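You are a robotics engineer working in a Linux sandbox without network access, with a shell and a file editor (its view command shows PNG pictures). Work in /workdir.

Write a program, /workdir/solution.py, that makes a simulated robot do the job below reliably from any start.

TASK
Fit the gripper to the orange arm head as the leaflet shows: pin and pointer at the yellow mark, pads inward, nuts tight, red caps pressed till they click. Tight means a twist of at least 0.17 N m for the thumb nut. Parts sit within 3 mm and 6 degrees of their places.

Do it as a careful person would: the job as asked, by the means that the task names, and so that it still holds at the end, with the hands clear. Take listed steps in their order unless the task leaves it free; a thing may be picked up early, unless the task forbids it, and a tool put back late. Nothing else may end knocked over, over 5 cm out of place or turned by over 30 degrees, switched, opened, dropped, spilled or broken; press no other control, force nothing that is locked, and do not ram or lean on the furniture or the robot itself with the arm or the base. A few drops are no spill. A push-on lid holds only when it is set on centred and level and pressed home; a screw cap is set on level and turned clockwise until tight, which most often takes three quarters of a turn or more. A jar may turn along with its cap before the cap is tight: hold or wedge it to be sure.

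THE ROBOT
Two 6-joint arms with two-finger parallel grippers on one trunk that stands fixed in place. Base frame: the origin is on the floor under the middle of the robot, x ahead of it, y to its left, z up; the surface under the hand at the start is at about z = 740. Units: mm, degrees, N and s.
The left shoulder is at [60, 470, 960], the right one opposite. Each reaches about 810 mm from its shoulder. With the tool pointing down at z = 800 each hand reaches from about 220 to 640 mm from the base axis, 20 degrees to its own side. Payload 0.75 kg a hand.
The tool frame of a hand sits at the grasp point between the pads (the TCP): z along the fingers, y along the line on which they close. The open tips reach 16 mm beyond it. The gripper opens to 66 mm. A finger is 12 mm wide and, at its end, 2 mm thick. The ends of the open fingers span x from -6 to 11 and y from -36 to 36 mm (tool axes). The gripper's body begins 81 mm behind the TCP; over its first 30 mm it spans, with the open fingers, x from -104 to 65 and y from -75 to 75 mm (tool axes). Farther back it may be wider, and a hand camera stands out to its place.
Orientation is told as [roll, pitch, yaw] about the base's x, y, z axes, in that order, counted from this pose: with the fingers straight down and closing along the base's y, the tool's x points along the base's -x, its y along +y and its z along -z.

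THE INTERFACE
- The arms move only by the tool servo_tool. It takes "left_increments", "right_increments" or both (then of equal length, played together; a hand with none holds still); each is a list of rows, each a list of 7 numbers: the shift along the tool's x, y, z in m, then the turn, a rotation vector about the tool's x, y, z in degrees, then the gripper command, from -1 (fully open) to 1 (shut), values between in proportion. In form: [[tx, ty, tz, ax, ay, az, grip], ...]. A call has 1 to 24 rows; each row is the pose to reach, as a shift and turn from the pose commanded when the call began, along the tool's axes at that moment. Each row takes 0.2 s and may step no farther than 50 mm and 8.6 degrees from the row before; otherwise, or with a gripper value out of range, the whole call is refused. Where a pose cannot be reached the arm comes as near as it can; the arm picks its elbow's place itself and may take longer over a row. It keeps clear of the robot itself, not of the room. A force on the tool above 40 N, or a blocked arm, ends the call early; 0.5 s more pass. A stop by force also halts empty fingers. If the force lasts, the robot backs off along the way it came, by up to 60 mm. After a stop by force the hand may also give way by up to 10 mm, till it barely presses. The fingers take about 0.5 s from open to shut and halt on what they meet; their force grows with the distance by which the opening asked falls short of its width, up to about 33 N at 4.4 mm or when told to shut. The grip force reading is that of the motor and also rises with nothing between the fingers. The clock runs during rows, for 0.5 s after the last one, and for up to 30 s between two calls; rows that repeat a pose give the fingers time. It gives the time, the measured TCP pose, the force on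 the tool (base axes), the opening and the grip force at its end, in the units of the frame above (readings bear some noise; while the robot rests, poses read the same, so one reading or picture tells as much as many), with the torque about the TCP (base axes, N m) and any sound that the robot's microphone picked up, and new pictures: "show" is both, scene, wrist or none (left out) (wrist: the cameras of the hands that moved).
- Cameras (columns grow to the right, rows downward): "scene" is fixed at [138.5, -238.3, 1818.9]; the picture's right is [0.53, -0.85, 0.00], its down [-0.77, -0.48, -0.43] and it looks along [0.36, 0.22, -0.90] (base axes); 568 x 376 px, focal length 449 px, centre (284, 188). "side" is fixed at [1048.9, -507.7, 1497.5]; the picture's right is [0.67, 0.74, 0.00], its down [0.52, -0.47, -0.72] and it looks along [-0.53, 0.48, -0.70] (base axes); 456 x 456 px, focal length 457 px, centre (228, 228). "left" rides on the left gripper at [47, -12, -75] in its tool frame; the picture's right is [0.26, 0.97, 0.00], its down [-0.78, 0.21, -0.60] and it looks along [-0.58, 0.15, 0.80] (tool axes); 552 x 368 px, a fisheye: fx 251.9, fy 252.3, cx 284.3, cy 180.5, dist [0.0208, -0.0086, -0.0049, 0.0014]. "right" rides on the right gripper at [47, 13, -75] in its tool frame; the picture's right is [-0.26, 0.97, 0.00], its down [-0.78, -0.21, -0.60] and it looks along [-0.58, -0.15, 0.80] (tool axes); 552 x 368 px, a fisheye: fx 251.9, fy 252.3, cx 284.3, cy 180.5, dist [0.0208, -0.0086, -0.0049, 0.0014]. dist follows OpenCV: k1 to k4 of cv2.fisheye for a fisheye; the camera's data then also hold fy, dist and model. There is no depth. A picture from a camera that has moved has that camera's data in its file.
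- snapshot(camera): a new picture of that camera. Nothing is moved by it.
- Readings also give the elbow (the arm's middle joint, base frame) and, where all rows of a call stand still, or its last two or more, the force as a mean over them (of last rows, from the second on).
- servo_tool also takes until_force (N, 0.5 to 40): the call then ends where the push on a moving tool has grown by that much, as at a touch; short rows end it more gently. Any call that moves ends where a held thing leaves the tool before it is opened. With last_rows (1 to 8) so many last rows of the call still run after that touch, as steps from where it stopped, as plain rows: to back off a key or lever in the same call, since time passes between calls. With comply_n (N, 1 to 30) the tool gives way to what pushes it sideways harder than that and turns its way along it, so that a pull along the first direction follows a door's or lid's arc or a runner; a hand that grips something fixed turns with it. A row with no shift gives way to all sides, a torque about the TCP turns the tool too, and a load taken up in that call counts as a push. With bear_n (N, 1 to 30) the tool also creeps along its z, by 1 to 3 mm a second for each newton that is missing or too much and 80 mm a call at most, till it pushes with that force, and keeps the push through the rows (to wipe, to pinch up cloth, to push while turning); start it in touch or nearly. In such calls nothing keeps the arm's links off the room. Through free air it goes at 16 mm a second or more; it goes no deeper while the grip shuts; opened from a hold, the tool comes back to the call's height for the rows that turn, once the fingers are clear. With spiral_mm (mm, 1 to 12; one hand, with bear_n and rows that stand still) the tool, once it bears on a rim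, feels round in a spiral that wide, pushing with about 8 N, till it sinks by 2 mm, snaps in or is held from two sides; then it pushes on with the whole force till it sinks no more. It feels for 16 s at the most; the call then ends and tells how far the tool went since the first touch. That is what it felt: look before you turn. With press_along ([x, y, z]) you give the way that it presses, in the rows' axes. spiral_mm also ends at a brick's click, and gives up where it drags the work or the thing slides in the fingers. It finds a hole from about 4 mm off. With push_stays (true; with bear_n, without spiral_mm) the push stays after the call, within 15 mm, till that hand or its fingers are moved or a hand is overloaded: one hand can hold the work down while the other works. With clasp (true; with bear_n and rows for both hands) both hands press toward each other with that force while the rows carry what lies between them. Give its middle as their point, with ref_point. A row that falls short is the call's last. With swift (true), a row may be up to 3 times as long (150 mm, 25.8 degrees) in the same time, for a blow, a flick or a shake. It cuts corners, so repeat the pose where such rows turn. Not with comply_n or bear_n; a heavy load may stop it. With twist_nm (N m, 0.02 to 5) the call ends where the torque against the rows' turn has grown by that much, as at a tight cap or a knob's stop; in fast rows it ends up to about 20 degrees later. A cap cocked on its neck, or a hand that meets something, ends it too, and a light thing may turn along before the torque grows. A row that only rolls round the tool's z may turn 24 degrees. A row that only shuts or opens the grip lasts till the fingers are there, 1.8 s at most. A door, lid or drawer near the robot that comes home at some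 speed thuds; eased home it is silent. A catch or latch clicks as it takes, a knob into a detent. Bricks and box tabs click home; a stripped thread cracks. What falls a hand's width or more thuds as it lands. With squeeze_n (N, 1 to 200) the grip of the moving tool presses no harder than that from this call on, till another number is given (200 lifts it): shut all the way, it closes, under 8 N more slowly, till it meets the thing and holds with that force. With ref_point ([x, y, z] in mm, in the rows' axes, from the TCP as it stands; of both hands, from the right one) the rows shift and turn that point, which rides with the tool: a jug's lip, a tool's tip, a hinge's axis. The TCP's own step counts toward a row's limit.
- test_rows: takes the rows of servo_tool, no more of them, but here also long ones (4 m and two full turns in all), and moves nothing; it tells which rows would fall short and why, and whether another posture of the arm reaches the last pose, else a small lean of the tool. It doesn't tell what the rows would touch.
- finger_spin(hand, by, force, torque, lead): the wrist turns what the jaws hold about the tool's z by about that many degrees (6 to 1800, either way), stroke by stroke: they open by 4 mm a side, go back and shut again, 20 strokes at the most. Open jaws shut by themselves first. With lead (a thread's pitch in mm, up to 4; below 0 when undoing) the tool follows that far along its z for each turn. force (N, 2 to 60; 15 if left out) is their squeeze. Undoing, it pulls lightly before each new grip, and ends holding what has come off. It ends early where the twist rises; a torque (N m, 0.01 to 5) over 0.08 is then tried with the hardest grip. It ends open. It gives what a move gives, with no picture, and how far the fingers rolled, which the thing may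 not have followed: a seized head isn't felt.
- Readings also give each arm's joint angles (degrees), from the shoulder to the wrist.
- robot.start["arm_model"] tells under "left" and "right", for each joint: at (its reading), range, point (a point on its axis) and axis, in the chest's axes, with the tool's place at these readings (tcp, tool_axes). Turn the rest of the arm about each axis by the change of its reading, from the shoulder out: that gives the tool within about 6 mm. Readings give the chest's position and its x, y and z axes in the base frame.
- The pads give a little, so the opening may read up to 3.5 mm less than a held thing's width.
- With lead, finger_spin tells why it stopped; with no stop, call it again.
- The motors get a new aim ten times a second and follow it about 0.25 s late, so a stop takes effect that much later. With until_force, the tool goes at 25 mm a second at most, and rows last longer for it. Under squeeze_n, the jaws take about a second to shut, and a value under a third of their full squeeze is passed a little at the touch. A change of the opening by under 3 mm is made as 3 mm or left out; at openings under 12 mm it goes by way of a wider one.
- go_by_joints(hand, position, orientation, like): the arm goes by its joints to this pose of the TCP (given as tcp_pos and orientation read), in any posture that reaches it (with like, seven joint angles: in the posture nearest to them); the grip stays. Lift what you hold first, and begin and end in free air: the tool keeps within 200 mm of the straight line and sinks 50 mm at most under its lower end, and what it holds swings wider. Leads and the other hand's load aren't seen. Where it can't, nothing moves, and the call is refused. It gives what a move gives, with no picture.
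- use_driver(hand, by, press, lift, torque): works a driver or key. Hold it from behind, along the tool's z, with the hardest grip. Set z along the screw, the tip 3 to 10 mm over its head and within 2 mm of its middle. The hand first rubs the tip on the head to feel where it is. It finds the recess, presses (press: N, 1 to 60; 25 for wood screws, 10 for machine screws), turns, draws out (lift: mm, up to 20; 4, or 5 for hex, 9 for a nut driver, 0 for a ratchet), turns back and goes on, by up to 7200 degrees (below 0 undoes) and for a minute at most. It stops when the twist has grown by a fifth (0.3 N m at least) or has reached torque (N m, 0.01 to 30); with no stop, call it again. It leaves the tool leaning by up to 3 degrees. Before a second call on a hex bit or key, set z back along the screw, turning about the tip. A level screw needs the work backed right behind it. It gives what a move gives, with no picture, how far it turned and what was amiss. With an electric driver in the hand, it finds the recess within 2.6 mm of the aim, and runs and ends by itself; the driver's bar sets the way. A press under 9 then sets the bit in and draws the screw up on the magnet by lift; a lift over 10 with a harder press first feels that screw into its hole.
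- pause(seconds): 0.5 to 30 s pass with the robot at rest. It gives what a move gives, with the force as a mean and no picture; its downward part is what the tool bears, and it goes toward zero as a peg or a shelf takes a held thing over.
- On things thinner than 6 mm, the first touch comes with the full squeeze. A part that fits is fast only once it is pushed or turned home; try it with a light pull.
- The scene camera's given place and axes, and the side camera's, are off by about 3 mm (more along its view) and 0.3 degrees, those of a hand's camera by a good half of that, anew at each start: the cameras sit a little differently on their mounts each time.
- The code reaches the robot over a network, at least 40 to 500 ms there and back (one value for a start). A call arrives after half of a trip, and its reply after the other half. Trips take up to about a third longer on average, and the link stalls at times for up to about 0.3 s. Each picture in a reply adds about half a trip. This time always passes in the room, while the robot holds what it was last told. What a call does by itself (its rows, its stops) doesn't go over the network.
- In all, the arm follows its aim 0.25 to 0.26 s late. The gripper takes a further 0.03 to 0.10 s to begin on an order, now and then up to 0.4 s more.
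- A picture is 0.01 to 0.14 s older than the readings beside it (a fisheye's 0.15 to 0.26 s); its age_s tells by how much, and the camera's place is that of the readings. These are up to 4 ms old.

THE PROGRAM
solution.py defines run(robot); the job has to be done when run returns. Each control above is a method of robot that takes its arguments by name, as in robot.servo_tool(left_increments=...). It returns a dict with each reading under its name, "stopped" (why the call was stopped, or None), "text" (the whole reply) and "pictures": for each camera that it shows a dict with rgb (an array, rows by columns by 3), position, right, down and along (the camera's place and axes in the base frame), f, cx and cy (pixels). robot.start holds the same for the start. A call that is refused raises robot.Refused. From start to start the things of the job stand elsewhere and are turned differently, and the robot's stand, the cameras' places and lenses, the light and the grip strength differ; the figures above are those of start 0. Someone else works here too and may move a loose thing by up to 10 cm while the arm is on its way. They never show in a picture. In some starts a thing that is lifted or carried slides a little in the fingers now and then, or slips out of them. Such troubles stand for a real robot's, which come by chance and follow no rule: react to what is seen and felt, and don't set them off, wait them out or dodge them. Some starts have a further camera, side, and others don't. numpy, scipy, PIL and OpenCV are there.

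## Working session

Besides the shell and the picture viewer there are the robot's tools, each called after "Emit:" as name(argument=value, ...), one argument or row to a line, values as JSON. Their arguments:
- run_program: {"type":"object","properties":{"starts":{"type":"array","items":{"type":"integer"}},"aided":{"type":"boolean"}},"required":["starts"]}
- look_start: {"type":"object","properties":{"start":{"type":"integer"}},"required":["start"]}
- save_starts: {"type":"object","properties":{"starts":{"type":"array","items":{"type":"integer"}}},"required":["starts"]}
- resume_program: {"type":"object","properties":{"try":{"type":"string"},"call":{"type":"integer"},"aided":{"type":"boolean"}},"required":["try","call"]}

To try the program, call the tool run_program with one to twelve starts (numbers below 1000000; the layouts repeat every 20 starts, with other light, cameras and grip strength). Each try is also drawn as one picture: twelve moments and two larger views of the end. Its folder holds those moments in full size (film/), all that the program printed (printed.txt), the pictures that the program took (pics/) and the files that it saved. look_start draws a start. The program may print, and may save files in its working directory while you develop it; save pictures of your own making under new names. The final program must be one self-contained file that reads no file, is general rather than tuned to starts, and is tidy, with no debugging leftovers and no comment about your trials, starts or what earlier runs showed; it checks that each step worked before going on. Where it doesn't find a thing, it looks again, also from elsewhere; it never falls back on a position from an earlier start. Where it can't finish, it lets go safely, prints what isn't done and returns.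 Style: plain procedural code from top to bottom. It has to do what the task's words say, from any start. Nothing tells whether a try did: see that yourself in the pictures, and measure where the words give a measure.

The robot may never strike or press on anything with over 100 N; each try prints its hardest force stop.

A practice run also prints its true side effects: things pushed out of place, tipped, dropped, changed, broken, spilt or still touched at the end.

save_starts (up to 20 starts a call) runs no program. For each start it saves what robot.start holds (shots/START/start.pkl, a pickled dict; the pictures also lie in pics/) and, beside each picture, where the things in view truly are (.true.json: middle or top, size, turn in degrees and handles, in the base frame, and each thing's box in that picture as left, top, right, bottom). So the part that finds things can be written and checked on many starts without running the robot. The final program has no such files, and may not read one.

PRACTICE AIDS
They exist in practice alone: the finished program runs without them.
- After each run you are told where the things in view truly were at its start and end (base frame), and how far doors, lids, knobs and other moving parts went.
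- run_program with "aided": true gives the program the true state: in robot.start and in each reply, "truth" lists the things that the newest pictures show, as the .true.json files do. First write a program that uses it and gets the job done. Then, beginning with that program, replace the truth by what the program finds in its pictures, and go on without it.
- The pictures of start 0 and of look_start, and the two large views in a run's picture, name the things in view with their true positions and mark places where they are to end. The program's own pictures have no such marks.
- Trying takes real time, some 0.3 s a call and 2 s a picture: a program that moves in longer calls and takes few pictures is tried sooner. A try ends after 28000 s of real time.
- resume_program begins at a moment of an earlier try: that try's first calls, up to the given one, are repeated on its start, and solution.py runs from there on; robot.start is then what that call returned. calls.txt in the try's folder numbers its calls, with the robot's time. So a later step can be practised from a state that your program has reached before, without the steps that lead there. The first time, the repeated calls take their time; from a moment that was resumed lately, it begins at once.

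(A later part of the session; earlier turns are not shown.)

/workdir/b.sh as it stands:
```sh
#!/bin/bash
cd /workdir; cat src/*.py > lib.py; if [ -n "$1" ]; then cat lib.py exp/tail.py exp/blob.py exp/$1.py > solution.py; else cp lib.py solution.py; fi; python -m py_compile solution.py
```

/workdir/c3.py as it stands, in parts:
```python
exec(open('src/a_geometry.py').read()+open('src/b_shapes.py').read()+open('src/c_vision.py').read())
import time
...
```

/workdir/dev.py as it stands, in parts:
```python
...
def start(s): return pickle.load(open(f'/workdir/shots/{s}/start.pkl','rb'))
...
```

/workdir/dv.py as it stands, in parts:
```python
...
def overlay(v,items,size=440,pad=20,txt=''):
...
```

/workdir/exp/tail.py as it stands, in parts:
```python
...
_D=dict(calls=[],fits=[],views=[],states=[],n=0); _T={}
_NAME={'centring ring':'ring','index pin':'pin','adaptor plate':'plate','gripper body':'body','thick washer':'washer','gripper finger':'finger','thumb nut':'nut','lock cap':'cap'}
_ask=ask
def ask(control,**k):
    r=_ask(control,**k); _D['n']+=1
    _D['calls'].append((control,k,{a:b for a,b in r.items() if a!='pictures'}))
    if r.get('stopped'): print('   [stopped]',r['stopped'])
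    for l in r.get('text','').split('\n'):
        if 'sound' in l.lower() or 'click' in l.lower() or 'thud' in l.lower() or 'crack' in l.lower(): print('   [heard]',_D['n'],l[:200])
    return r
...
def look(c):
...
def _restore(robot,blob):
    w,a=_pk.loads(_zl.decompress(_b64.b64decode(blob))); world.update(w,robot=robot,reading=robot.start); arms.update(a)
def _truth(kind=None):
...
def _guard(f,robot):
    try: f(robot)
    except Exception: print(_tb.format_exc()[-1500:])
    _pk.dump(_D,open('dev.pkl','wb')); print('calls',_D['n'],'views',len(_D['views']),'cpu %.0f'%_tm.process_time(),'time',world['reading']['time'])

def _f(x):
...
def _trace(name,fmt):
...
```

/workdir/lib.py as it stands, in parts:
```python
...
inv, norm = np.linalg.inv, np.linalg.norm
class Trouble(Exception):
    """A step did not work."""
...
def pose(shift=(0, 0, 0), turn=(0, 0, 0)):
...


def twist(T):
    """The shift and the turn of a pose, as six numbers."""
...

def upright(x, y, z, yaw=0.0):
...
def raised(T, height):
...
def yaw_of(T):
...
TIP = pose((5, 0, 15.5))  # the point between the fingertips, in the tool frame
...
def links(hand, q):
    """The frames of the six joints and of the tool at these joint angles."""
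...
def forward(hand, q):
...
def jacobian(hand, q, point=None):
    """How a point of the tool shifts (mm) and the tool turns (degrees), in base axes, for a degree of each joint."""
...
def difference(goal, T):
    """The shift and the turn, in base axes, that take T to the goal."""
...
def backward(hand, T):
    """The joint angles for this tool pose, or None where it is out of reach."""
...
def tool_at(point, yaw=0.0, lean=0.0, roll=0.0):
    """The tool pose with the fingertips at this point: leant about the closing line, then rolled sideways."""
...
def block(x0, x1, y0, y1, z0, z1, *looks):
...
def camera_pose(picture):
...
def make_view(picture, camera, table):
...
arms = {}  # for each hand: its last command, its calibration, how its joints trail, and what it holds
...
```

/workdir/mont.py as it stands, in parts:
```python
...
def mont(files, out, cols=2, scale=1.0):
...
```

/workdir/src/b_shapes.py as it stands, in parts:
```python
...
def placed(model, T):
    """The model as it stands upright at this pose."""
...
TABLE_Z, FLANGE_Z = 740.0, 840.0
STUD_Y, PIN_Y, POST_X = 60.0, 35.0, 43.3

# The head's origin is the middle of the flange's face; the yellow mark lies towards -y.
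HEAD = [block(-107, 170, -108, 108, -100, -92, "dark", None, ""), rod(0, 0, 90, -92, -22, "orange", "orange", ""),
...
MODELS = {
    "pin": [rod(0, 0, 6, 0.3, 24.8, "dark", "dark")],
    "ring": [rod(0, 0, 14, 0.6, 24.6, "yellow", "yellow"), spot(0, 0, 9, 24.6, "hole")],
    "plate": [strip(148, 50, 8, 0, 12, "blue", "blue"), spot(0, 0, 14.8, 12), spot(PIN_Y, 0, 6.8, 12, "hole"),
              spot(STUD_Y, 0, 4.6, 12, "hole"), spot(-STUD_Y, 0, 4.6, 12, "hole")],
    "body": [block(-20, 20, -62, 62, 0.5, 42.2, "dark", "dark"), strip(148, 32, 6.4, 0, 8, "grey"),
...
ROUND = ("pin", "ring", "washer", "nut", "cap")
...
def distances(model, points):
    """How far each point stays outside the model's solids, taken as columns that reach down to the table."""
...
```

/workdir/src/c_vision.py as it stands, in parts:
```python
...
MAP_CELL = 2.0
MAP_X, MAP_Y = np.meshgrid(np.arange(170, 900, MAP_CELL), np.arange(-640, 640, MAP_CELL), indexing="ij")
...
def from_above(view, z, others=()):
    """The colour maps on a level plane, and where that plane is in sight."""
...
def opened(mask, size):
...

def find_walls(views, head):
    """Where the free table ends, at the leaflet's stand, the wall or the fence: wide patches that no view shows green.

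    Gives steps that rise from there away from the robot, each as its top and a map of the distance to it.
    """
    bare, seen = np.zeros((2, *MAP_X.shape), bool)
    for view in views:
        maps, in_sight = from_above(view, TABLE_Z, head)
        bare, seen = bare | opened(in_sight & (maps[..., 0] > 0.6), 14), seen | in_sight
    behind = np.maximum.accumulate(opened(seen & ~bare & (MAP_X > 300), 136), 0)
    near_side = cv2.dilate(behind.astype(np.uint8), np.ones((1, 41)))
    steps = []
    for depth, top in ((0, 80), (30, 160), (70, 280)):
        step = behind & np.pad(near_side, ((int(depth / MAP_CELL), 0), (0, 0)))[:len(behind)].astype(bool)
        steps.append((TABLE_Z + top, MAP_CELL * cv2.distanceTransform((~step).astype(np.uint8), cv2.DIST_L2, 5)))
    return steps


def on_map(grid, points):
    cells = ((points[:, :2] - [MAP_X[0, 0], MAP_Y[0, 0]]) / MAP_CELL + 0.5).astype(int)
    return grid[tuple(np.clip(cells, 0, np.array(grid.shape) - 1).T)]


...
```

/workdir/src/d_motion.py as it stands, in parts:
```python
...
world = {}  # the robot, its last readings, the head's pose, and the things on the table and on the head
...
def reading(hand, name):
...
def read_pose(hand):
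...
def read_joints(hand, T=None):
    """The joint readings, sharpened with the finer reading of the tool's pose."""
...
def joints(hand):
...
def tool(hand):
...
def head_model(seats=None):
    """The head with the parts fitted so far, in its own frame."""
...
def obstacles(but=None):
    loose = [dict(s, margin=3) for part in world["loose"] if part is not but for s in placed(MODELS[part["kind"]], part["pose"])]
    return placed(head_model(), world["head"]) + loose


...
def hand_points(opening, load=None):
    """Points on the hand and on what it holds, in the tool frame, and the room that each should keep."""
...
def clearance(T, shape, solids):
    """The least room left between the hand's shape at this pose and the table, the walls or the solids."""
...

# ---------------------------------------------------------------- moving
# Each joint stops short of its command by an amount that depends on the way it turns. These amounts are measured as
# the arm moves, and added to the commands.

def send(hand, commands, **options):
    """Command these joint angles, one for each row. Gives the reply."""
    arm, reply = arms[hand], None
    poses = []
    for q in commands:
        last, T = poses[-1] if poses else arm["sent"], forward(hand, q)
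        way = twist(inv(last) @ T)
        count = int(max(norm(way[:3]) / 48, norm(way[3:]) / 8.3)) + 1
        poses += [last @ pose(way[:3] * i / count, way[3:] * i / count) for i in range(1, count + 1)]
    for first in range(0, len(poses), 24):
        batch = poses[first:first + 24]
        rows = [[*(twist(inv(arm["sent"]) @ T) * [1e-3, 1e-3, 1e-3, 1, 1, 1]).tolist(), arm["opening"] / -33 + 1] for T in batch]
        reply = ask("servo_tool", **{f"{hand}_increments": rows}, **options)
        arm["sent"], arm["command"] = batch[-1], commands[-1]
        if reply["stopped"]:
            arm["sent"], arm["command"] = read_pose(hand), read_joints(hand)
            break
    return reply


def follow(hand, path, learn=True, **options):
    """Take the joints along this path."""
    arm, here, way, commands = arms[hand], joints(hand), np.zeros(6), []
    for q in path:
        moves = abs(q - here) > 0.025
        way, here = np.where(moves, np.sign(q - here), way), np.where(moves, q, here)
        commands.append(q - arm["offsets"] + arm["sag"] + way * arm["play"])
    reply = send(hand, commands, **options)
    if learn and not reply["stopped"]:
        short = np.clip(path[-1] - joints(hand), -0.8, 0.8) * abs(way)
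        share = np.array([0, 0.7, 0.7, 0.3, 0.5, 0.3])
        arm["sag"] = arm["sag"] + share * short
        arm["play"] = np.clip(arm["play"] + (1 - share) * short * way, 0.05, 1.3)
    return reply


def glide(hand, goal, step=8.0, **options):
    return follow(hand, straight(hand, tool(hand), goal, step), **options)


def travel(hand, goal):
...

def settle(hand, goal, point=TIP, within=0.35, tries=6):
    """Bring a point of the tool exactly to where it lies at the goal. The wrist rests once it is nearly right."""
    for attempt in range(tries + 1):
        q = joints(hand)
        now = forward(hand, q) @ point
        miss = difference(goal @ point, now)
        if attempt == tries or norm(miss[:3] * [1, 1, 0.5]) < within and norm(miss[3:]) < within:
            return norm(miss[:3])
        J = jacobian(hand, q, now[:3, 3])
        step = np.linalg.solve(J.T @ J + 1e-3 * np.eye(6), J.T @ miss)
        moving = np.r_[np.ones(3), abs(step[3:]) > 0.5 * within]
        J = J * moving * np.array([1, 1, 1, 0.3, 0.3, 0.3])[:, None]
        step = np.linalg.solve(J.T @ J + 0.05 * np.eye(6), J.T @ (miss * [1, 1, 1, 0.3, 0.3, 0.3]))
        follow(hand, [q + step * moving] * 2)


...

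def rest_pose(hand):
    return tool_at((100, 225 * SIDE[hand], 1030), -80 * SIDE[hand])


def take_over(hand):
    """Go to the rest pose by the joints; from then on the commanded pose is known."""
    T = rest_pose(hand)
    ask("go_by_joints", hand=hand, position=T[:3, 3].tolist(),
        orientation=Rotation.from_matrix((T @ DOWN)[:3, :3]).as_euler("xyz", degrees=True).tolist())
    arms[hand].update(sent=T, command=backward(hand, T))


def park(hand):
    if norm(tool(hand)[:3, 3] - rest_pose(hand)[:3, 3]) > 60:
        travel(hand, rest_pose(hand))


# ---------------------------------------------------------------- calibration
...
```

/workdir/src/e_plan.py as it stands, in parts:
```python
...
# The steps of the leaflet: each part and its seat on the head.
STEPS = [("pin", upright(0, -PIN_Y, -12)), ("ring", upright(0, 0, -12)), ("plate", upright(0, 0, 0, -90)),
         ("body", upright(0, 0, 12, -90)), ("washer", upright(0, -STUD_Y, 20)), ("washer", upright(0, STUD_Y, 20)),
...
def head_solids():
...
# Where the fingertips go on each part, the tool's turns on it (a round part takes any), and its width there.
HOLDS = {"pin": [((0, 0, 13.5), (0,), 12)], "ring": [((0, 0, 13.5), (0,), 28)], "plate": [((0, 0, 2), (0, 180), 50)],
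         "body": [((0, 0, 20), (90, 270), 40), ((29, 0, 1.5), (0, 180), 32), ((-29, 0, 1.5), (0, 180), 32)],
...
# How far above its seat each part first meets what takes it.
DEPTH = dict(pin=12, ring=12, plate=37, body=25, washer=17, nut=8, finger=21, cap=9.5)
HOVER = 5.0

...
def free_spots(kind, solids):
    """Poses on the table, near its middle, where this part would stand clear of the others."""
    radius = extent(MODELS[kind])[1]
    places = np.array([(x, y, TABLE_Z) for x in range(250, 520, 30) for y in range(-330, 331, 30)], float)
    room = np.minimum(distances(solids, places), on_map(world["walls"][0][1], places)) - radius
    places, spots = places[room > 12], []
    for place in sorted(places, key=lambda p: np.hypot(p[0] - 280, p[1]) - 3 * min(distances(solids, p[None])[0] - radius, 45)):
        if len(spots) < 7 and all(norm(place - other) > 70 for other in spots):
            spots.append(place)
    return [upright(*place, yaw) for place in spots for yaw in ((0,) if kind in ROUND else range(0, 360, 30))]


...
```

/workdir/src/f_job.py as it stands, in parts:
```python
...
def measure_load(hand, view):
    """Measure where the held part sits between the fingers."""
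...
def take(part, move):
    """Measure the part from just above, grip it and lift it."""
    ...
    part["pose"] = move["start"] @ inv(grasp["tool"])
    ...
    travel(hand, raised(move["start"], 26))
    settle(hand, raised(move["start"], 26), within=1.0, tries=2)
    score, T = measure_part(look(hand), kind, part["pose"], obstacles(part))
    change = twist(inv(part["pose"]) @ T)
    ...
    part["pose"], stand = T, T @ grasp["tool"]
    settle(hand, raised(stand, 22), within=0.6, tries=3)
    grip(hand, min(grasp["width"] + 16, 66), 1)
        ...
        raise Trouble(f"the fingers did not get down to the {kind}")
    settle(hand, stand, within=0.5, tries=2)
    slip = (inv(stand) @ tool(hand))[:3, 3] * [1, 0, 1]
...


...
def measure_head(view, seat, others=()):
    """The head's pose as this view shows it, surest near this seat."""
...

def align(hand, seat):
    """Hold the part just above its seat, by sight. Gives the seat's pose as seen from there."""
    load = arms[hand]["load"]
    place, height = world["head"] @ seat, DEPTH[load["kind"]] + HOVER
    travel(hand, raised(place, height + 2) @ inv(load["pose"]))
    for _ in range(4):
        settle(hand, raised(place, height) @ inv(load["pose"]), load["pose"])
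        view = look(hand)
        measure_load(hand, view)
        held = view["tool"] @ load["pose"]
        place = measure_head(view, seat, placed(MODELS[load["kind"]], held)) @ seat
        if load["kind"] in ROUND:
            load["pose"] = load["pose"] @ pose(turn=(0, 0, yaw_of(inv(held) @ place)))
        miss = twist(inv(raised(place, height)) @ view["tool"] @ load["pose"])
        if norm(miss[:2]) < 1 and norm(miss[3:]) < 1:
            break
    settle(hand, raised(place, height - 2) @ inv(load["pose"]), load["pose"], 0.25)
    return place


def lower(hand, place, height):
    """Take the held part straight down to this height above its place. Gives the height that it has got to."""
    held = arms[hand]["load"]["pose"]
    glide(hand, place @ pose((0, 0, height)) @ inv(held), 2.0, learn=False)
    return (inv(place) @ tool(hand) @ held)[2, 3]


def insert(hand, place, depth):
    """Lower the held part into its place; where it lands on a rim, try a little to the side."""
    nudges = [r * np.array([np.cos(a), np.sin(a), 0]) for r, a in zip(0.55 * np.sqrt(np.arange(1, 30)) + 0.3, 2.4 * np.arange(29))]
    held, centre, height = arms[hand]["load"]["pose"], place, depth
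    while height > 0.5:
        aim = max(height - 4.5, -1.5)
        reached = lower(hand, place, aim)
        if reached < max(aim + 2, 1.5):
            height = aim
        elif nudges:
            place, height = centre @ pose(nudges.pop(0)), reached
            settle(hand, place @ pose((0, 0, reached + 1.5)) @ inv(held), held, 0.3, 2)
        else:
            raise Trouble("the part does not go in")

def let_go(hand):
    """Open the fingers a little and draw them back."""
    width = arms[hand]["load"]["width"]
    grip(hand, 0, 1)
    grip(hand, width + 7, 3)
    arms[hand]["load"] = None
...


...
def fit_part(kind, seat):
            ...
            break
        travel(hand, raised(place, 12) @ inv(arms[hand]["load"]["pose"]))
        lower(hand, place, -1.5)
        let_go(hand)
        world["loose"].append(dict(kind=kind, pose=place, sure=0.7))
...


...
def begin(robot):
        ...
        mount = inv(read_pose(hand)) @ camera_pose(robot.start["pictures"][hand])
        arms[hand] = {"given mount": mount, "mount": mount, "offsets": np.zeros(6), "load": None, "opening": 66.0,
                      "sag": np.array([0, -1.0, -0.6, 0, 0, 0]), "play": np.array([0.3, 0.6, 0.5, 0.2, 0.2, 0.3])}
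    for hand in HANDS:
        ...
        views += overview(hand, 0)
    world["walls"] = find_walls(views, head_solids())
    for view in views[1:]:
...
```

Emit:
resume_program(
  try="009_start0",
  call=104,
  aided=true,
)

```text
start 0: the program ran to its end; ended at 230 s after 41 calls; force stops 0; side effects: none; picture: runs/010_start0/film.png
truly, at the start (base frame, mm): centring ring middle [383.0, 213.0, 752.0], turned -4.0 degrees; index pin middle [349.0, 80.0, 752.0], turned 15.0 degrees; adaptor plate middle [497.0, 274.0, 746.0], turned 117.0 degrees; gripper body middle [695.0, 284.0, 774.0], turned 88.0 degrees; thick washer middle [403.0, -392.0, 744.0], turned 147.0 degrees; gripper finger middle [316.0, -68.0, 767.0], turned 42.0 degrees; thick washer middle [476.0, -186.0, 744.0], turned 58.0 degrees; gripper finger middle [657.0, -334.0, 767.0], turned 176.0 degrees; thumb nut middle [532.0, -152.0, 752.0], turned 5.0 degrees; lock cap middle [569.0, -275.0, 748.0], turned 131.0 degrees; thumb nut middle [484.0, -257.0, 752.0], turned -85.0 degrees; lock cap middle [461.0, -388.0, 748.0], turned -167.0 degrees
truly, at the end (base frame, mm): centring ring middle [383.0, 213.0, 752.0], turned -4.0 degrees; index pin middle [490.0, -15.0, 838.0], turned 75.0 degrees; adaptor plate middle [497.0, 274.0, 746.0], turned 117.0 degrees; gripper body middle [695.0, 284.0, 774.0], turned 88.0 degrees; thick washer middle [403.0, -392.0, 744.0], turned 147.0 degrees; gripper finger middle [316.0, -68.0, 767.0], turned 42.0 degrees; thick washer middle [476.0, -186.0, 744.0], turned 58.0 degrees; gripper finger middle [657.0, -334.0, 767.0], turned 176.0 degrees; thumb nut middle [532.0, -152.0, 752.0], turned 5.0 degrees; lock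 cap middle [569.0, -275.0, 748.0], turned 131.0 degrees; thumb nut middle [484.0, -257.0, 752.0], turned -85.0 degrees; lock cap middle [461.0, -388.0, 748.0], turned -167.0 degrees; leaflet middle [810.0, -285.0, 873.0], turned -97.0 degrees
1.34  0.03  0.13 -0.03 | tip [ 0.7 -0.9  0.3]
q4 0.10   0.01  0.28 -0.61  0.02  0.37 -0.09 | cmd  0.07 -0.55 -1.34  0.03  0.23 -0.03 | tip [ 0.7 -0.9  0.4]
q1 -0.50  0.03  0.28 -0.61 -0.08  0.37 -0.04 | cmd  0.07 -1.05 -1.34  0.03  0.23 -0.03 | tip [ 0.7 -0.9  0.4]
q1 -0.50  0.01  0.26 -0.60 -0.04  0.59 -0.13 | cmd  0.07 -1.55 -1.34  0.03  0.23 -0.03 | tip [ 0.2 -0.2  0.3]
q1 -0.50  0.04  0.28 -0.67  0.02  0.87 -0.07 | cmd  0.07 -2.05 -1.34  0.03  0.23 -0.03 | tip [-0.6 -0.1  0.2]
q1 -0.50  0.03 -0.45 -0.69 -0.09  0.40 -0.10 | cmd  0.07 -2.55 -1.34  0.03  0.23 -0.03 | tip [ 1.6 -1.6  8.8]
q1 -0.10  0.03 -0.48 -0.67 -0.09  0.50 -0.10 | cmd  0.07 -2.65 -1.34  0.03  0.23 -0.03 | tip [ 1.2 -1.4  8.9]
q1 -0.10  0.03 -0.51 -0.66 -0.09  0.47 -0.10 | cmd  0.07 -2.75 -1.34  0.03  0.23 -0.03 | tip [ 1.4 -1.4  9.2]
q1 -0.10  0.05 -0.54 -0.78 -0.09  0.79 -0.09 | cmd  0.07 -2.85 -1.34  0.03  0.23 -0.03 | tip [ 0.8 -1.2  9.8]
q1 -0.10  0.04 -0.83 -0.76  0.14  0.48 -0.07 | cmd  0.07 -2.95 -1.34  0.03  0.23 -0.03 | tip [ 1.3 -2.5 13.3]
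q1 1.00   0.01 -0.80 -0.69  0.14  0.06 -0.09 | cmd  0.07 -1.95 -1.34  0.03  0.23 -0.03 | tip [ 2.3 -3.1 13.1]
q1 0.50   0.01 -0.79 -0.72  0.15  0.56 -0.08 | cmd  0.07 -1.45 -1.34  0.03  0.23 -0.03 | tip [ 1.1 -2.  12.5]
q1 0.10   0.01 -0.80 -0.67 -0.01  0.36 -0.09 | cmd  0.07 -1.35 -1.34  0.03  0.23 -0.03 | tip [ 1.8 -2.  12.5]
q1 0.10   0.02 -0.80 -0.64 -0.01  0.15 -0.09 | cmd  0.07 -1.25 -1.34  0.03  0.23 -0.03 | tip [ 2.2 -2.5 12.6]
q1 0.10   0.05 -0.67 -0.64  0.09  0.35 -0.05 | cmd  0.07 -1.15 -1.34  0.03  0.23 -0.03 | tip [ 1.2 -2.3 11. ]
q1 0.10   0.05 -0.65 -0.63  0.09  0.29 -0.05 | cmd  0.07 -1.05 -1.34  0.03  0.23 -0.03 | tip [ 1.3 -2.4 10.8]
q0 0.30   0.04 -0.64 -0.63  0.12  0.27  0.03 | cmd  0.37 -1.05 -1.34  0.03  0.23 -0.03 | tip [ 1.3 -2.4 10.6]
q0 0.30   0.41 -0.62 -0.63 -0.28  0.37  0.09 | cmd  0.67 -1.05 -1.34  0.03  0.23 -0.03 | tip [-1.  -4.1 10.3]
q0 0.05   0.43 -0.61 -0.64 -0.31  0.41  0.20 | cmd  0.72 -1.05 -1.34  0.03  0.23 -0.03 | tip [-1.1 -4.1 10.2]
q0 0.05   0.44 -0.59 -0.59  0.06  0.05  0.09 | cmd  0.77 -1.05 -1.34  0.03  0.23 -0.03 | tip [-1.3 -5.7 10.2]
q0 0.05   0.43 -0.58 -0.57  0.12  0.04  0.02 | cmd  0.82 -1.05 -1.34  0.03  0.23 -0.03 | tip [-1.4 -5.7 10. ]
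q0 0.05   0.48 -0.58 -0.55  0.13  0.03 -0.01 | cmd  0.87 -1.05 -1.34  0.03  0.23 -0.03 | tip [-1.8 -6.   9.8]
q0 0.05   0.48 -0.57 -0.57  0.13  0.05 -0.01 | cmd  0.92 -1.05 -1.34  0.03  0.23 -0.03 | tip [-1.8 -6.1  9.8]
calls 41 views 0 cpu 1 time 229.7
```

```bash
cd /workdir; ls runs | tail -2; head -30 runs/010*/printed.txt
```

```text
009_start0
010_start0
start     0.00  0.00  0.00  0.00  0.00  0.00 | cmd  0.07 -0.55 -1.34  0.03  0.13 -0.03 | tip [0. 0. 0.]
still    -0.00  0.02 -0.07  0.08  0.11 -0.06 | cmd  0.07 -0.55 -1.34  0.03  0.13 -0.03 | tip [-0.2 -0.1  0.1]
still    -0.01  0.04 -0.12  0.08  0.14 -0.07 | cmd  0.07 -0.55 -1.34  0.03  0.13 -0.03 | tip [-0.1 -0.1  0.1]
still    -0.01  0.04 -0.11  0.08  0.09 -0.07 | cmd  0.07 -0.55 -1.34  0.03  0.13 -0.03 | tip [-0.  -0.2  0.2]
still    -0.02  0.05 -0.14  0.12  0.09 -0.09 | cmd  0.07 -0.55 -1.34  0.03  0.13 -0.03 | tip [ 0.1 -0.3  0.3]
pause    -0.01  0.10 -0.25  0.12  0.16 -0.08 | cmd  0.07 -0.55 -1.34  0.03  0.13 -0.03 | tip [ 0.2 -0.5  0.4]
pause    -0.01  0.13 -0.35  0.12  0.16 -0.08 | cmd  0.07 -0.55 -1.34  0.03  0.13 -0.03 | tip [ 0.4 -0.8  0.6]
q4 -0.10 -0.01  0.16 -0.39  0.12  0.19 -0.08 | cmd  0.07 -0.55 -1.34  0.03  0.03 -0.03 | tip [ 0.5 -0.8  0.6]
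q4 -0.10 -0.01  0.16 -0.40  0.12  0.29 -0.14 | cmd  0.07 -0.55 -1.34  0.03 -0.07 -0.03 | tip [ 0.3 -0.6  0.5]
q4 -0.10 -0.01  0.20 -0.46  0.07 -0.05 -0.07 | cmd  0.07 -0.55 -1.34  0.03 -0.17 -0.03 | tip [ 1.3 -1.5  0.9]
q4 -0.10 -0.01  0.21 -0.46  0.08 -0.05 -0.13 | cmd  0.07 -0.55 -1.34  0.03 -0.27 -0.03 | tip [ 1.3 -1.5  0.8]
q4 -0.10 -0.01  0.24 -0.50  0.08 -0.05 -0.13 | cmd  0.07 -0.55 -1.34  0.03 -0.37 -0.03 | tip [ 1.4 -1.6  0.8]
q4 -0.10 -0.01  0.23 -0.49  0.07 -0.24 -0.14 | cmd  0.07 -0.55 -1.34  0.03 -0.47 -0.03 | tip [ 1.9 -2.   1.1]
q4 0.10  -0.01  0.23 -0.50  0.07 -0.40 -0.14 | cmd  0.07 -0.55 -1.34  0.03 -0.37 -0.03 | tip [ 2.3 -2.4  1.4]
q4 0.10  -0.00  0.23 -0.48  0.01 -0.55 -0.11 | cmd  0.07 -0.55 -1.34  0.03 -0.27 -0.03 | tip [ 2.7 -2.7  1.4]
q4 0.10   0.01  0.23 -0.46  0.00 -0.55 -0.10 | cmd  0.07 -0.55 -1.34  0.03 -0.17 -0.03 | tip [ 2.6 -2.7  1.3]
q4 0.10   0.02  0.27 -0.58  0.11  0.37 -0.06 | cmd  0.07 -0.55 -1.34  0.03 -0.07 -0.03 | tip [ 0.3 -1.1  0.3]
q4 0.10   0.02  0.27 -0.58  0.11  0.18 -0.06 | cmd  0.07 -0.55 -1.34  0.03  0.03 -0.03 | tip [ 0.8 -1.5  0.6]
q4 0.10   0.01  0.29 -0.61  0.02  0.37 -0.09 | cmd  0.07 -0.55 -1.34  0.03  0.13 -0.03 | tip [ 0.7 -0.9  0.3]
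q4 0.10   0.01  0.28 -0.61  0.02  0.37 -0.09 | cmd  0.07 -0.55 -1.34  0.03  0.23 -0.03 | tip [ 0.7 -0.9  0.4]
q1 -0.50  0.03  0.28 -0.61 -0.08  0.37 -0.04 | cmd  0.07 -1.05 -1.34  0.03  0.23 -0.03 | tip [ 0.7 -0.9  0.4]
q1 -0.50  0.01  0.26 -0.60 -0.04  0.59 -0.13 | cmd  0.07 -1.55 -1.34  0.03  0.23 -0.03 | tip [ 0.2 -0.2  0.3]
q1 -0.50  0.04  0.28 -0.67  0.02  0.87 -0.07 | cmd  0.07 -2.05 -1.34  0.03  0.23 -0.03 | tip [-0.6 -0.1  0.2]
q1 -0.50  0.03 -0.45 -0.69 -0.09  0.40 -0.10 | cmd  0.07 -2.55 -1.34  0.03  0.23 -0.03 | tip [ 1.6 -1.6  8.8]
q1 -0.10  0.03 -0.48 -0.67 -0.09  0.50 -0.10 | cmd  0.07 -2.65 -1.34  0.03  0.23 -0.03 | tip [ 1.2 -1.4  8.9]
q1 -0.10  0.03 -0.51 -0.66 -0.09  0.47 -0.10 | cmd  0.07 -2.75 -1.34  0.03  0.23 -0.03 | tip [ 1.4 -1.4  9.2]
q1 -0.10  0.05 -0.54 -0.78 -0.09  0.79 -0.09 | cmd  0.07 -2.85 -1.34  0.03  0.23 -0.03 | tip [ 0.8 -1.2  9.8]
q1 -0.10  0.04 -0.83 -0.76  0.14  0.48 -0.07 | cmd  0.07 -2.95 -1.34  0.03  0.23 -0.03 | tip [ 1.3 -2.5 13.3]
q1 1.00   0.01 -0.80 -0.69  0.14  0.06 -0.09 | cmd  0.07 -1.95 -1.34  0.03  0.23 -0.03 | tip [ 2.3 -3.1 13.1]
q1 0.50   0.01 -0.79 -0.72  0.15  0.56 -0.08 | cmd  0.07 -1.45 -1.34  0.03  0.23 -0.03 | tip [ 1.1 -2.  12.5]
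```

```bash
cd /workdir; cat > exp/t5.py <<'EOF'
import re
def _main(robot):
    _restore(robot,_BLOB); h='left'; arm=arms[h]
    def probe(A,B):
        rows=[[*(twist(inv(arm['sent'])@T)*[1e-3,1e-3,1e-3,1,1,1]).tolist(),-1] for T in (A,B)]
        return robot.test_rows(left_increments=rows)['text']
    first=True
    for yaw,lean,z in [(0,0,745),(0,15,745),(0,30,745),(0,45,745),(0,0,800),(0,0,850),(0,0,880),(0,0,910),(0,30,800),(0,30,850),(0,30,900),(-90,0,745),(-90,30,745),(-90,0,800),(-90,0,850),(-90,0,890),(-150,0,745),(-150,0,800)]:
        t=probe(tool_at((400,100,z),yaw,lean),tool_at((100,100,z),yaw,lean))
        if first: print(t[:500]); first=False
        m=re.findall(r"row (\d)[^;]*?: ([^;]*); short by ([\d.]+) mm",t); print(yaw,lean,z,[(a,b[-12:],100+float(c)) for a,b,c in m])
def run(robot): _guard(_main,robot)
EOF
./b.sh t5; cat > v6.py <<'EOF'
from dv import *
from dev import start
O=[]
for s,c in ((0,'side'),(3,'scene'),(10,'scene'),(5,'side')):
    p=start(s)['pictures'][c]; v=make_view(p,camera_pose(p),np.array([117.,150,122])); v['green']=np.array([117.,150,122])
    O.append(overlay(v,[([block(-200,160,-600,600,810,860)],np.eye(4))],640,400))
mont(O,'view/a.png',2)
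EOF
python v6.py
```

```text
(no output)
```

Emit:
resume_program(
  try="009_start0",
  call=104,
)

```text
start 0: the program ran to its end; ended at 194 s after 18 calls; force stops 0; side effects: none; picture: runs/011_start0/film.png
truly, at the start (base frame, mm): centring ring middle [383.0, 213.0, 752.0], turned -4.0 degrees; index pin middle [349.0, 80.0, 752.0], turned 15.0 degrees; adaptor plate middle [497.0, 274.0, 746.0], turned 117.0 degrees; gripper body middle [695.0, 284.0, 774.0], turned 88.0 degrees; thick washer middle [403.0, -392.0, 744.0], turned 147.0 degrees; gripper finger middle [316.0, -68.0, 767.0], turned 42.0 degrees; thick washer middle [476.0, -186.0, 744.0], turned 58.0 degrees; gripper finger middle [657.0, -334.0, 767.0], turned 176.0 degrees; thumb nut middle [532.0, -152.0, 752.0], turned 5.0 degrees; lock cap middle [569.0, -275.0, 748.0], turned 131.0 degrees; thumb nut middle [484.0, -257.0, 752.0], turned -85.0 degrees; lock cap middle [461.0, -388.0, 748.0], turned -167.0 degrees
truly, at the end (base frame, mm): centring ring middle [383.0, 213.0, 752.0], turned -4.0 degrees; index pin middle [490.0, -15.0, 838.0], turned 75.0 degrees; adaptor plate middle [497.0, 274.0, 746.0], turned 117.0 degrees; gripper body middle [695.0, 284.0, 774.0], turned 88.0 degrees; thick washer middle [403.0, -392.0, 744.0], turned 147.0 degrees; gripper finger middle [316.0, -68.0, 767.0], turned 42.0 degrees; thick washer middle [476.0, -186.0, 744.0], turned 58.0 degrees; gripper finger middle [657.0, -334.0, 767.0], turned 176.0 degrees; thumb nut middle [532.0, -152.0, 752.0], turned 5.0 degrees; lock cap middle [569.0, -275.0, 748.0], turned 131.0 degrees; thumb nut middle [484.0, -257.0, 752.0], turned -85.0 degrees; lock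 cap middle [461.0, -388.0, 748.0], turned -167.0 degrees; leaflet middle [810.0, -285.0, 873.0], turned -97.0 degrees
left hand would fall short: row 2 (row 2: the arm would meet the robot's body; short by 133.0 mm and 0.0 degrees; no clear posture reaches the last pose from here)
0 0 745 [('2', "robot's body", 233.0)]
0 15 745 [('2', "robot's body", 262.0)]
0 30 745 [('2', "robot's body", 280.0)]
0 45 745 [('2', "robot's body", 318.0)]
0 0 800 [('2', "robot's body", 189.0)]
0 0 850 []
0 0 880 []
0 0 910 []
0 30 800 [('2', "robot's body", 214.0)]
0 30 850 []
0 30 900 []
-90 0 745 [('2', "robot's body", 253.0)]
-90 30 745 [('2', "robot's body", 254.0)]
-90 0 800 [('2', "robot's body", 229.0)]
-90 0 850 []
-90 0 890 []
-150 0 745 [('2', "robot's body", 238.0)]
-150 0 800 [('2', "robot's body", 220.0)]
calls 0 views 0 cpu 0 time 190.8
```

View /workdir/view/a.png

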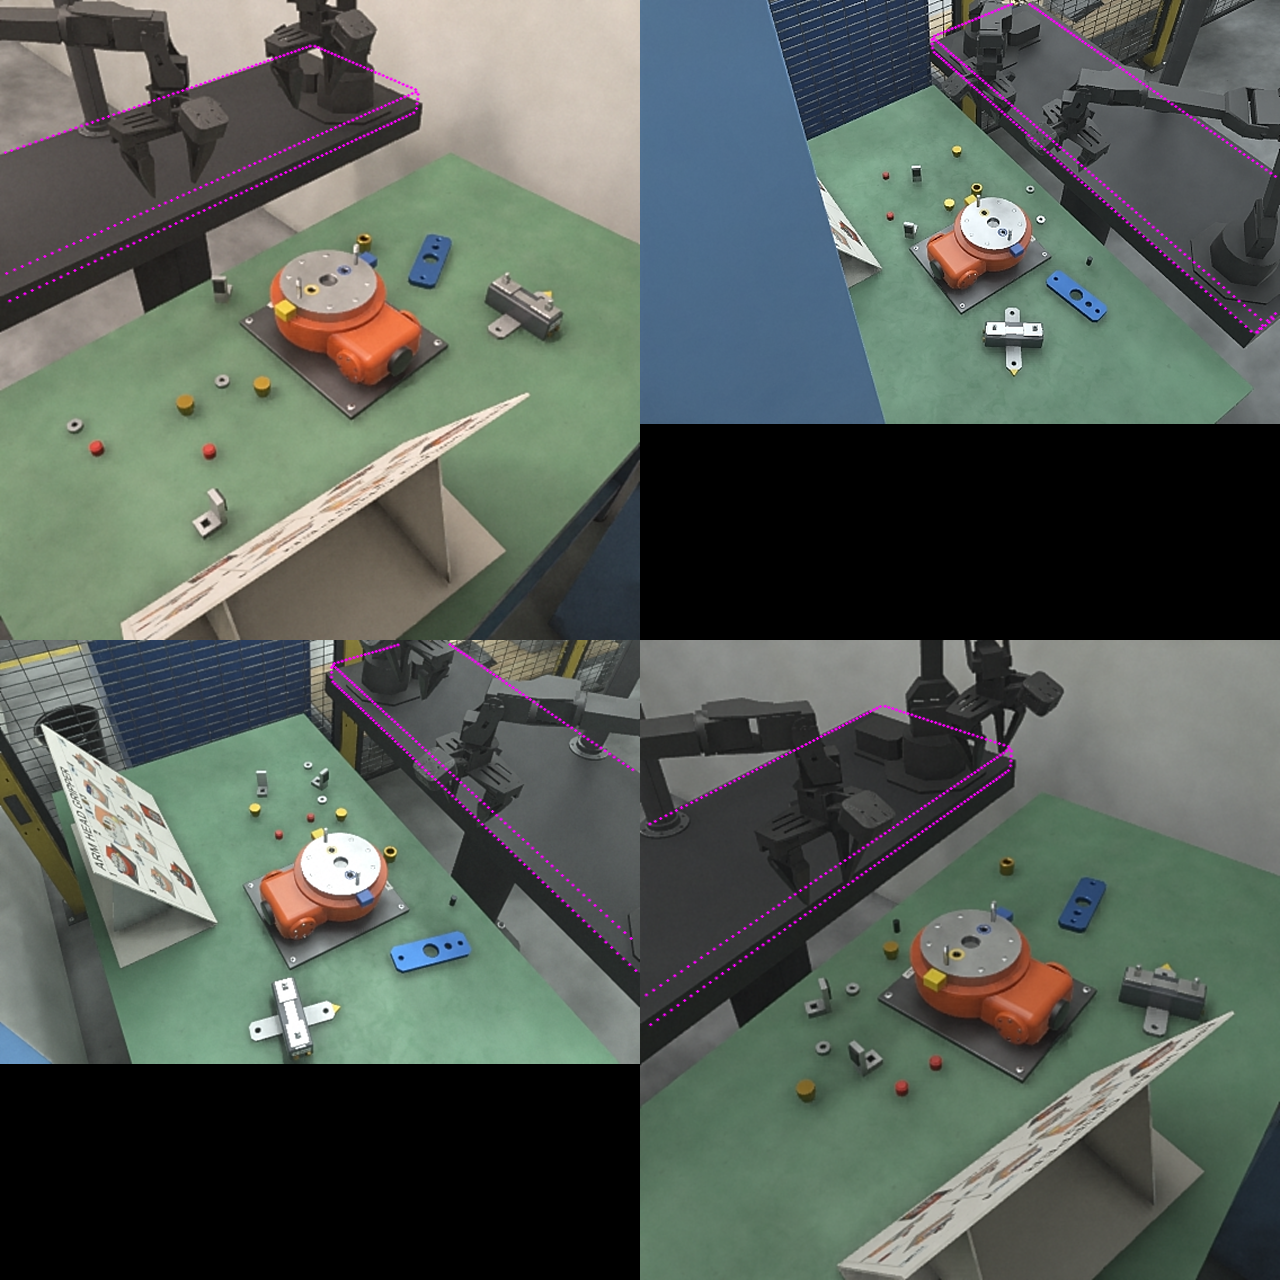

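```bash
cd /workdir; python - <<'EOF'
s=open('src/b_shapes.py').read()
s=s.replace('''STUD_Y, PIN_Y, POST_X = 60.0, 35.0, 43.3
''','''STUD_Y, PIN_Y, POST_X = 60.0, 35.0, 43.3
ROBOT_STAND = dict(block(-300, 160, -640, 640, 0, 835), margin=12)
''')
open('src/b_shapes.py','w').write(s)

s=open('src/c_vision.py').read()
old=s[s.index("def find_walls"):s.index("def on_map")]
new='''def distance_to(mask):
    return MAP_CELL * cv2.distanceTransform((~mask).astype(np.uint8), cv2.DIST_L2, 5)


def map_table(views, head):
    """A map of the distance to the table's edge, and the walls: the leaflet's stand and what lies beyond the table.

    Walls are wide patches that no view shows green. They rise in steps, each given as its top and the distance to it.
    """
    bare, seen, table = np.zeros((3, *MAP_X.shape), bool)
    for view in views:
        maps, in_sight = from_above(view, TABLE_Z, head)
        bare, seen = bare | opened(in_sight & (maps[..., 0] > 0.6), 14), seen | in_sight
    cv2.fillConvexPoly(table.view(np.uint8), cv2.convexHull(cv2.findNonZero(opened(bare, 40).view(np.uint8))), 1)
    behind = np.maximum.accumulate(opened(seen & ~bare & (MAP_X > 340), 136), 0)
    widened = cv2.dilate(behind.astype(np.uint8), np.ones((1, 41))) > 0
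    return distance_to(~table), [(TABLE_Z + top, distance_to(behind & np.pad(widened, ((cells, 0), (0, 0)))[:len(behind)]))
                                 for cells, top in ((0, 80), (15, 160), (35, 280))]


'''
s=s.replace(old,new)
open('src/c_vision.py','w').write(s)

s=open('src/d_motion.py').read()
s=s.replace('''placed(head_model(), world["head"]) + loose''','''placed(head_model(), world["head"]) + loose + [ROBOT_STAND]''')
old=s[s.index("# ---------------------------------------------------------------- moving"):s.index("def glide")]
new='''# ---------------------------------------------------------------- moving
# Each joint sags under its load and, by friction, stops short of its command. The commands allow for both, and what is
# left over is learnt as the arm moves.

WEIGHT = dict(plate=0.25, body=1.3)  # as a share of an arm link's


def trail(hand, q):
    """For each joint in this posture: how far it sags beyond its command, and how far friction holds it back."""
    frames, load = links(hand, q), arms[hand]["load"]
    points = np.array([F[:3, 3] for F in frames])
    masses = ((1, (points[1] + points[2]) / 2, 2), (1, (points[2] + points[3]) / 2, 3), (1.2, (3 * points[5] + points[6]) / 4, 6),
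              (WEIGHT.get(load["kind"], 0) if load else 0, points[6], 6))
    lever = -sum(mass * jacobian(hand, q, point)[2] * (np.arange(6) < count) for mass, point, count in masses)
    sag = lever * [0, 0.066, 0.07, 0.4, 0.3, 0] + arms[hand]["bias"]
    return sag, abs(lever) * [0, 0.028, 0.012, 0, 0, 0] + [0.31, 0.17, 0.34, 0.05, 0.08, 0.18]


def anchor(hand):
    """Reckon the commanded pose from the readings, after a call that has changed it."""
    arms[hand]["sent"] = forward(hand, read_joints(hand) - trail(hand, joints(hand))[0])


def send(hand, poses, **options):
    """Command these poses of the tool, one for each row. Gives the last reply."""
    arm, steps = arms[hand], []
    for T in poses:
        last = steps[-1] if steps else arm["sent"]
        way = twist(inv(last) @ T)
        count = int(max(norm(way[:3]) / 48, norm(way[3:]) / 8.3)) + 1
        steps += [last @ pose(way[:3] * i / count, way[3:] * i / count) for i in range(1, count + 1)]
    for first in range(0, len(steps), 24):
        batch = steps[first:first + 24]
        rows = [[*(twist(inv(arm["sent"]) @ T) * [1e-3, 1e-3, 1e-3, 1, 1, 1]).tolist(), 1 - arm["opening"] / 33] for T in batch]
        reply = ask("servo_tool", **{f"{hand}_increments": rows}, **options)
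        arm["sent"] = batch[-1]
        if reply["stopped"]:
            arm["sent"] = read_pose(hand)
            break
        if "out of reach" in reply["text"]:
            anchor(hand)
            return dict(reply, stopped="out of reach")
    return reply


def follow(hand, path, learn=True, **options):
    """Take the joints along this path."""
    arm, here, way, poses = arms[hand], joints(hand), np.zeros(6), []
    for q in path:
        moves = abs(q - here) > 0.025
        way, here = np.where(moves, np.sign(q - here), way), np.where(moves, q, here)
        sag, friction = trail(hand, q)
        poses.append(forward(hand, q - arm["offsets"] - sag + way * friction))
    reply = send(hand, poses, **options)
    if learn and not reply["stopped"]:
        arm["bias"] = arm["bias"] + np.clip(joints(hand) - path[-1], -1, 1) * abs(way) * [0.7, 0.7, 0.7, 0.3, 0.3, 0.3]
    return reply


'''
s=s.replace(old,new)
old=s[s.index("def settle"):s.index("def rest_pose")]
new='''def settle(hand, goal, point=TIP, within=0.8, tries=4):
    """Bring a point of the tool to where it lies at the goal; its height matters least. Gives the miss that is left."""
    weight = np.array([1, 1, 0.3, 1, 1, 1])
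    for attempt in range(tries + 1):
        q = joints(hand)
        now = forward(hand, q) @ point
        miss = difference(goal @ point, now) * weight
        if attempt == tries or max(norm(miss[:3]), norm(miss[3:])) < within:
            return norm(miss[:3])
        J = jacobian(hand, q, now[:3, 3]) * weight[:, None]
        step = np.linalg.solve(J.T @ J + 0.1 * np.eye(6), J.T @ miss)
        follow(hand, [q + step / 2, q + step])


def grip(hand, opening, rows=3, **options):
    """Open or shut the fingers while the arm rests."""
    arms[hand]["opening"] = float(np.clip(opening, 0, 66))
    return send(hand, [arms[hand]["sent"]] * rows, **options)


def bear(hand, force, **options):
    """Push straight down with this force, then ease off."""
    reply = grip(hand, arms[hand]["opening"], 6, bear_n=force, press_along=(-tool(hand)[2, :3]).tolist(), **options)
    anchor(hand)
    return reply


'''
s=s.replace(old,new)
s=s.replace('''arms[hand].update(sent=T, command=backward(hand, T))''','''arms[hand].update(sent=T, bias=np.zeros(6))''')
s=s.replace('''        travel(hand, rest_pose(hand))\n''','''        travel(hand, rest_pose(hand))\n        take_over(hand)\n''')
open('src/d_motion.py','w').write(s)

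s=open('src/e_plan.py').read()
s=s.replace("upright(0, -PIN_Y, -12)","upright(0, -PIN_Y, -14.5)").replace('"ring", upright(0, 0, -12)','"ring", upright(0, 0, -13.5)')
s=s.replace('"pin": [((0, 0, 13.5)','"pin": [((0, 0, 15.3)').replace('"ring": [((0, 0, 13.5)','"ring": [((0, 0, 14.8)').replace("pin=12, ring=12,","pin=14.5, ring=13.5,")
s=s.replace('''    room = np.minimum(distances(solids, places), on_map(world["walls"][0][1], places)) - radius
    places, spots = places[room > 12], []
    for place in sorted(places, key=lambda p: np.hypot(p[0] - 280, p[1]) - 3 * min(distances(solids, p[None])[0] - radius, 45)):
''','''    room = np.minimum.reduce([distances(solids, places), on_map(world["walls"][0][1], places), on_map(world["table"], places) - 15])
    rank = np.hypot(places[:, 0] - 330, places[:, 1]) - 3 * np.minimum(room - radius, 45)
    spots = []
    for place in places[[i for i in np.argsort(rank) if room[i] > 0.85 * radius + 8]]:
''')
s=s.replace("range(250, 520, 30) for y in range(-330, 331, 30)","range(270, 560, 20) for y in range(-400, 401, 20)").replace("len(spots) < 7","len(spots) < 8")
s=s.replace("HOVER = 5.0","HOVER = 7.0")
open('src/e_plan.py','w').write(s)

s=open('src/f_job.py').read()
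s=s.replace('''"load": None, "opening": 66.0,
                      "sag": np.array([0, -1.0, -0.6, 0, 0, 0]), "play": np.array([0.3, 0.6, 0.5, 0.2, 0.2, 0.3])}''','''"load": None, "opening": 66.0}''')
s=s.replace('''world["walls"] = find_walls(views, head_solids())''','''world["table"], world["walls"] = map_table(views, head_solids())''')
s=s.replace('''    settle(hand, raised(move["start"], 26), within=1.0, tries=2)\n''','''    settle(hand, raised(move["start"], 26), within=2, tries=2)\n''')
s=s.replace("within=0.6, tries=3)","within=1, tries=3)").replace("settle(hand, stand, within=0.5, tries=2)","settle(hand, stand, within=1, tries=2)")
old=s[s.index("def align"):s.index("def let_go")]
new='''def align(hand, seat):
    """Hold the part just above its seat, by sight. Gives the seat's pose as seen from there."""
    load = arms[hand]["load"]
    place, height = world["head"] @ seat, DEPTH[load["kind"]] + HOVER
    travel(hand, raised(place, height + 8) @ inv(load["pose"]))
    for _ in range(3):
        settle(hand, raised(place, height) @ inv(load["pose"]), load["pose"], 1.2)
        view = look(hand)
        measure_load(hand, view)
        held = view["tool"] @ load["pose"]
        place = measure_head(view, seat, placed(MODELS[load["kind"]], held)) @ seat
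        if load["kind"] in ROUND:
            load["pose"] = load["pose"] @ pose(turn=(0, 0, yaw_of(inv(held) @ place)))
        miss = twist(inv(raised(place, height)) @ view["tool"] @ load["pose"])
        if norm(miss[:2]) < 4 and norm(miss[3:]) < 2:
            break
    settle(hand, raised(place, height - 2) @ inv(load["pose"]), load["pose"], 0.6)
    return place


def height_above(hand, place):
    return (inv(place) @ tool(hand) @ arms[hand]["load"]["pose"])[2, 3]


def lower(hand, place, height):
    """Take the held part straight down to this height above its place. Gives the height that it has got to."""
    glide(hand, place @ pose((0, 0, height)) @ inv(arms[hand]["load"]["pose"]), 2.0, learn=False)
    return height_above(hand, place)


def insert(hand, place, depth):
    """Lower the held part into its place; where it lands on a rim, feel round for the hole."""
    lower(hand, place, depth - 3)
    for _ in range(4):
        bear(hand, 12, spiral_mm=4)
        if height_above(hand, place) < 2:
            return
    raise Trouble("the part does not go in")


'''
s=s.replace(old,new)
s=s.replace('''    grip(hand, 0, 1)\n    grip(hand, width + 7, 3)''','''    grip(hand, width + 7, 3)''')
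s=s.replace('''        travel(hand, raised(place, 12) @ inv(arms[hand]["load"]["pose"]))
        lower(hand, place, -1.5)
''','''        travel(hand, raised(place, 20) @ inv(arms[hand]["load"]["pose"]))
        lower(hand, place, 1)
        bear(hand, 4)
''')
open('src/f_job.py','w').write(s)
s=open('exp/tail.py').read()
s+='''_trace('bear',lambda r,h,*a:'t%.1f '%(r['time']-_D['calls'][-2][2].get('time',0))+_f(difference(tool(h)@TIP,forward(h,_q(h,-2)+arms[h]['offsets'])@TIP))+' F'+_f(reading(h,'ft_force'))+' | '+_txt(r))
def _txt(r): return ' | '.join(l for l in r['text'].split('\\n') if not l.startswith(('left_','right_','time','chest','left joints','right joints')))[:300]
def _q(h,i):
    w=world['reading']; world['reading']=[c[2] for c in _D['calls'] if 'left_tcp_pos' in c[2]][i]; q=read_joints(h); world['reading']=w; return q
_se=settle
def settle(h,g,*a,**k):
    n=_D['n']; r=_se(h,g,*a,**k); _D.setdefault('settles',[]).append((_D['n']-n,r)); return r
'''
s=s.replace("_ask=ask\n","_ask=ask\n").replace("    if r.get('stopped'): print","    if 'out of reach' in r.get('text',''): print('   [short]',_D['n'],r['text'][r['text'].index('out of reach')+45:][:110])\n    if r.get('stopped'): print")
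s=s.replace("world.update(w,robot=robot,reading=robot.start); arms.update(a)","world.update(w,robot=robot,reading=robot.start); arms.update(a); _D['n']=_N0; _D['calls'].append(('start',{},{k:x for k,x in robot.start.items() if k!='pictures'}))")
s=s.replace("'time',world['reading']['time'])","'time',world['reading']['time'],'settle',np.mean(_D.get('settles',[0]),0))")
open('exp/tail.py','w').write(s)
EOF
./b.sh t3; python - <<'EOF'
from dv import *
world['walls']=[]
for yaw,lean,z,x in [(0,0,745,233),(0,15,745,262),(0,30,745,280),(0,45,745,318),(0,0,800,189),(0,30,800,214),(-90,0,745,253),(-90,30,745,254),(-90,0,800,229),(-150,0,745,238),(-150,0,800,220)]:
    xs=[x_ for x_ in range(360,100,-1) if clearance(tool_at((x_,100,z),yaw,lean),hand_points(66),[ROBOT_STAND])>0]; print((yaw,lean,z),x,min(xs),end='; ')
EOF
```

```text
(0, 0, 745) 233 238; (0, 15, 745) 262 266; (0, 30, 745) 280 286; (0, 45, 745) 318 327; (0, 0, 800) 189 187; (0, 30, 800) 214 277; (-90, 0, 745) 253 251; (-90, 30, 745) 254 253; (-90, 0, 800) 229 229; (-150, 0, 745) 238 239; (-150, 0, 800) 220 220; 
```

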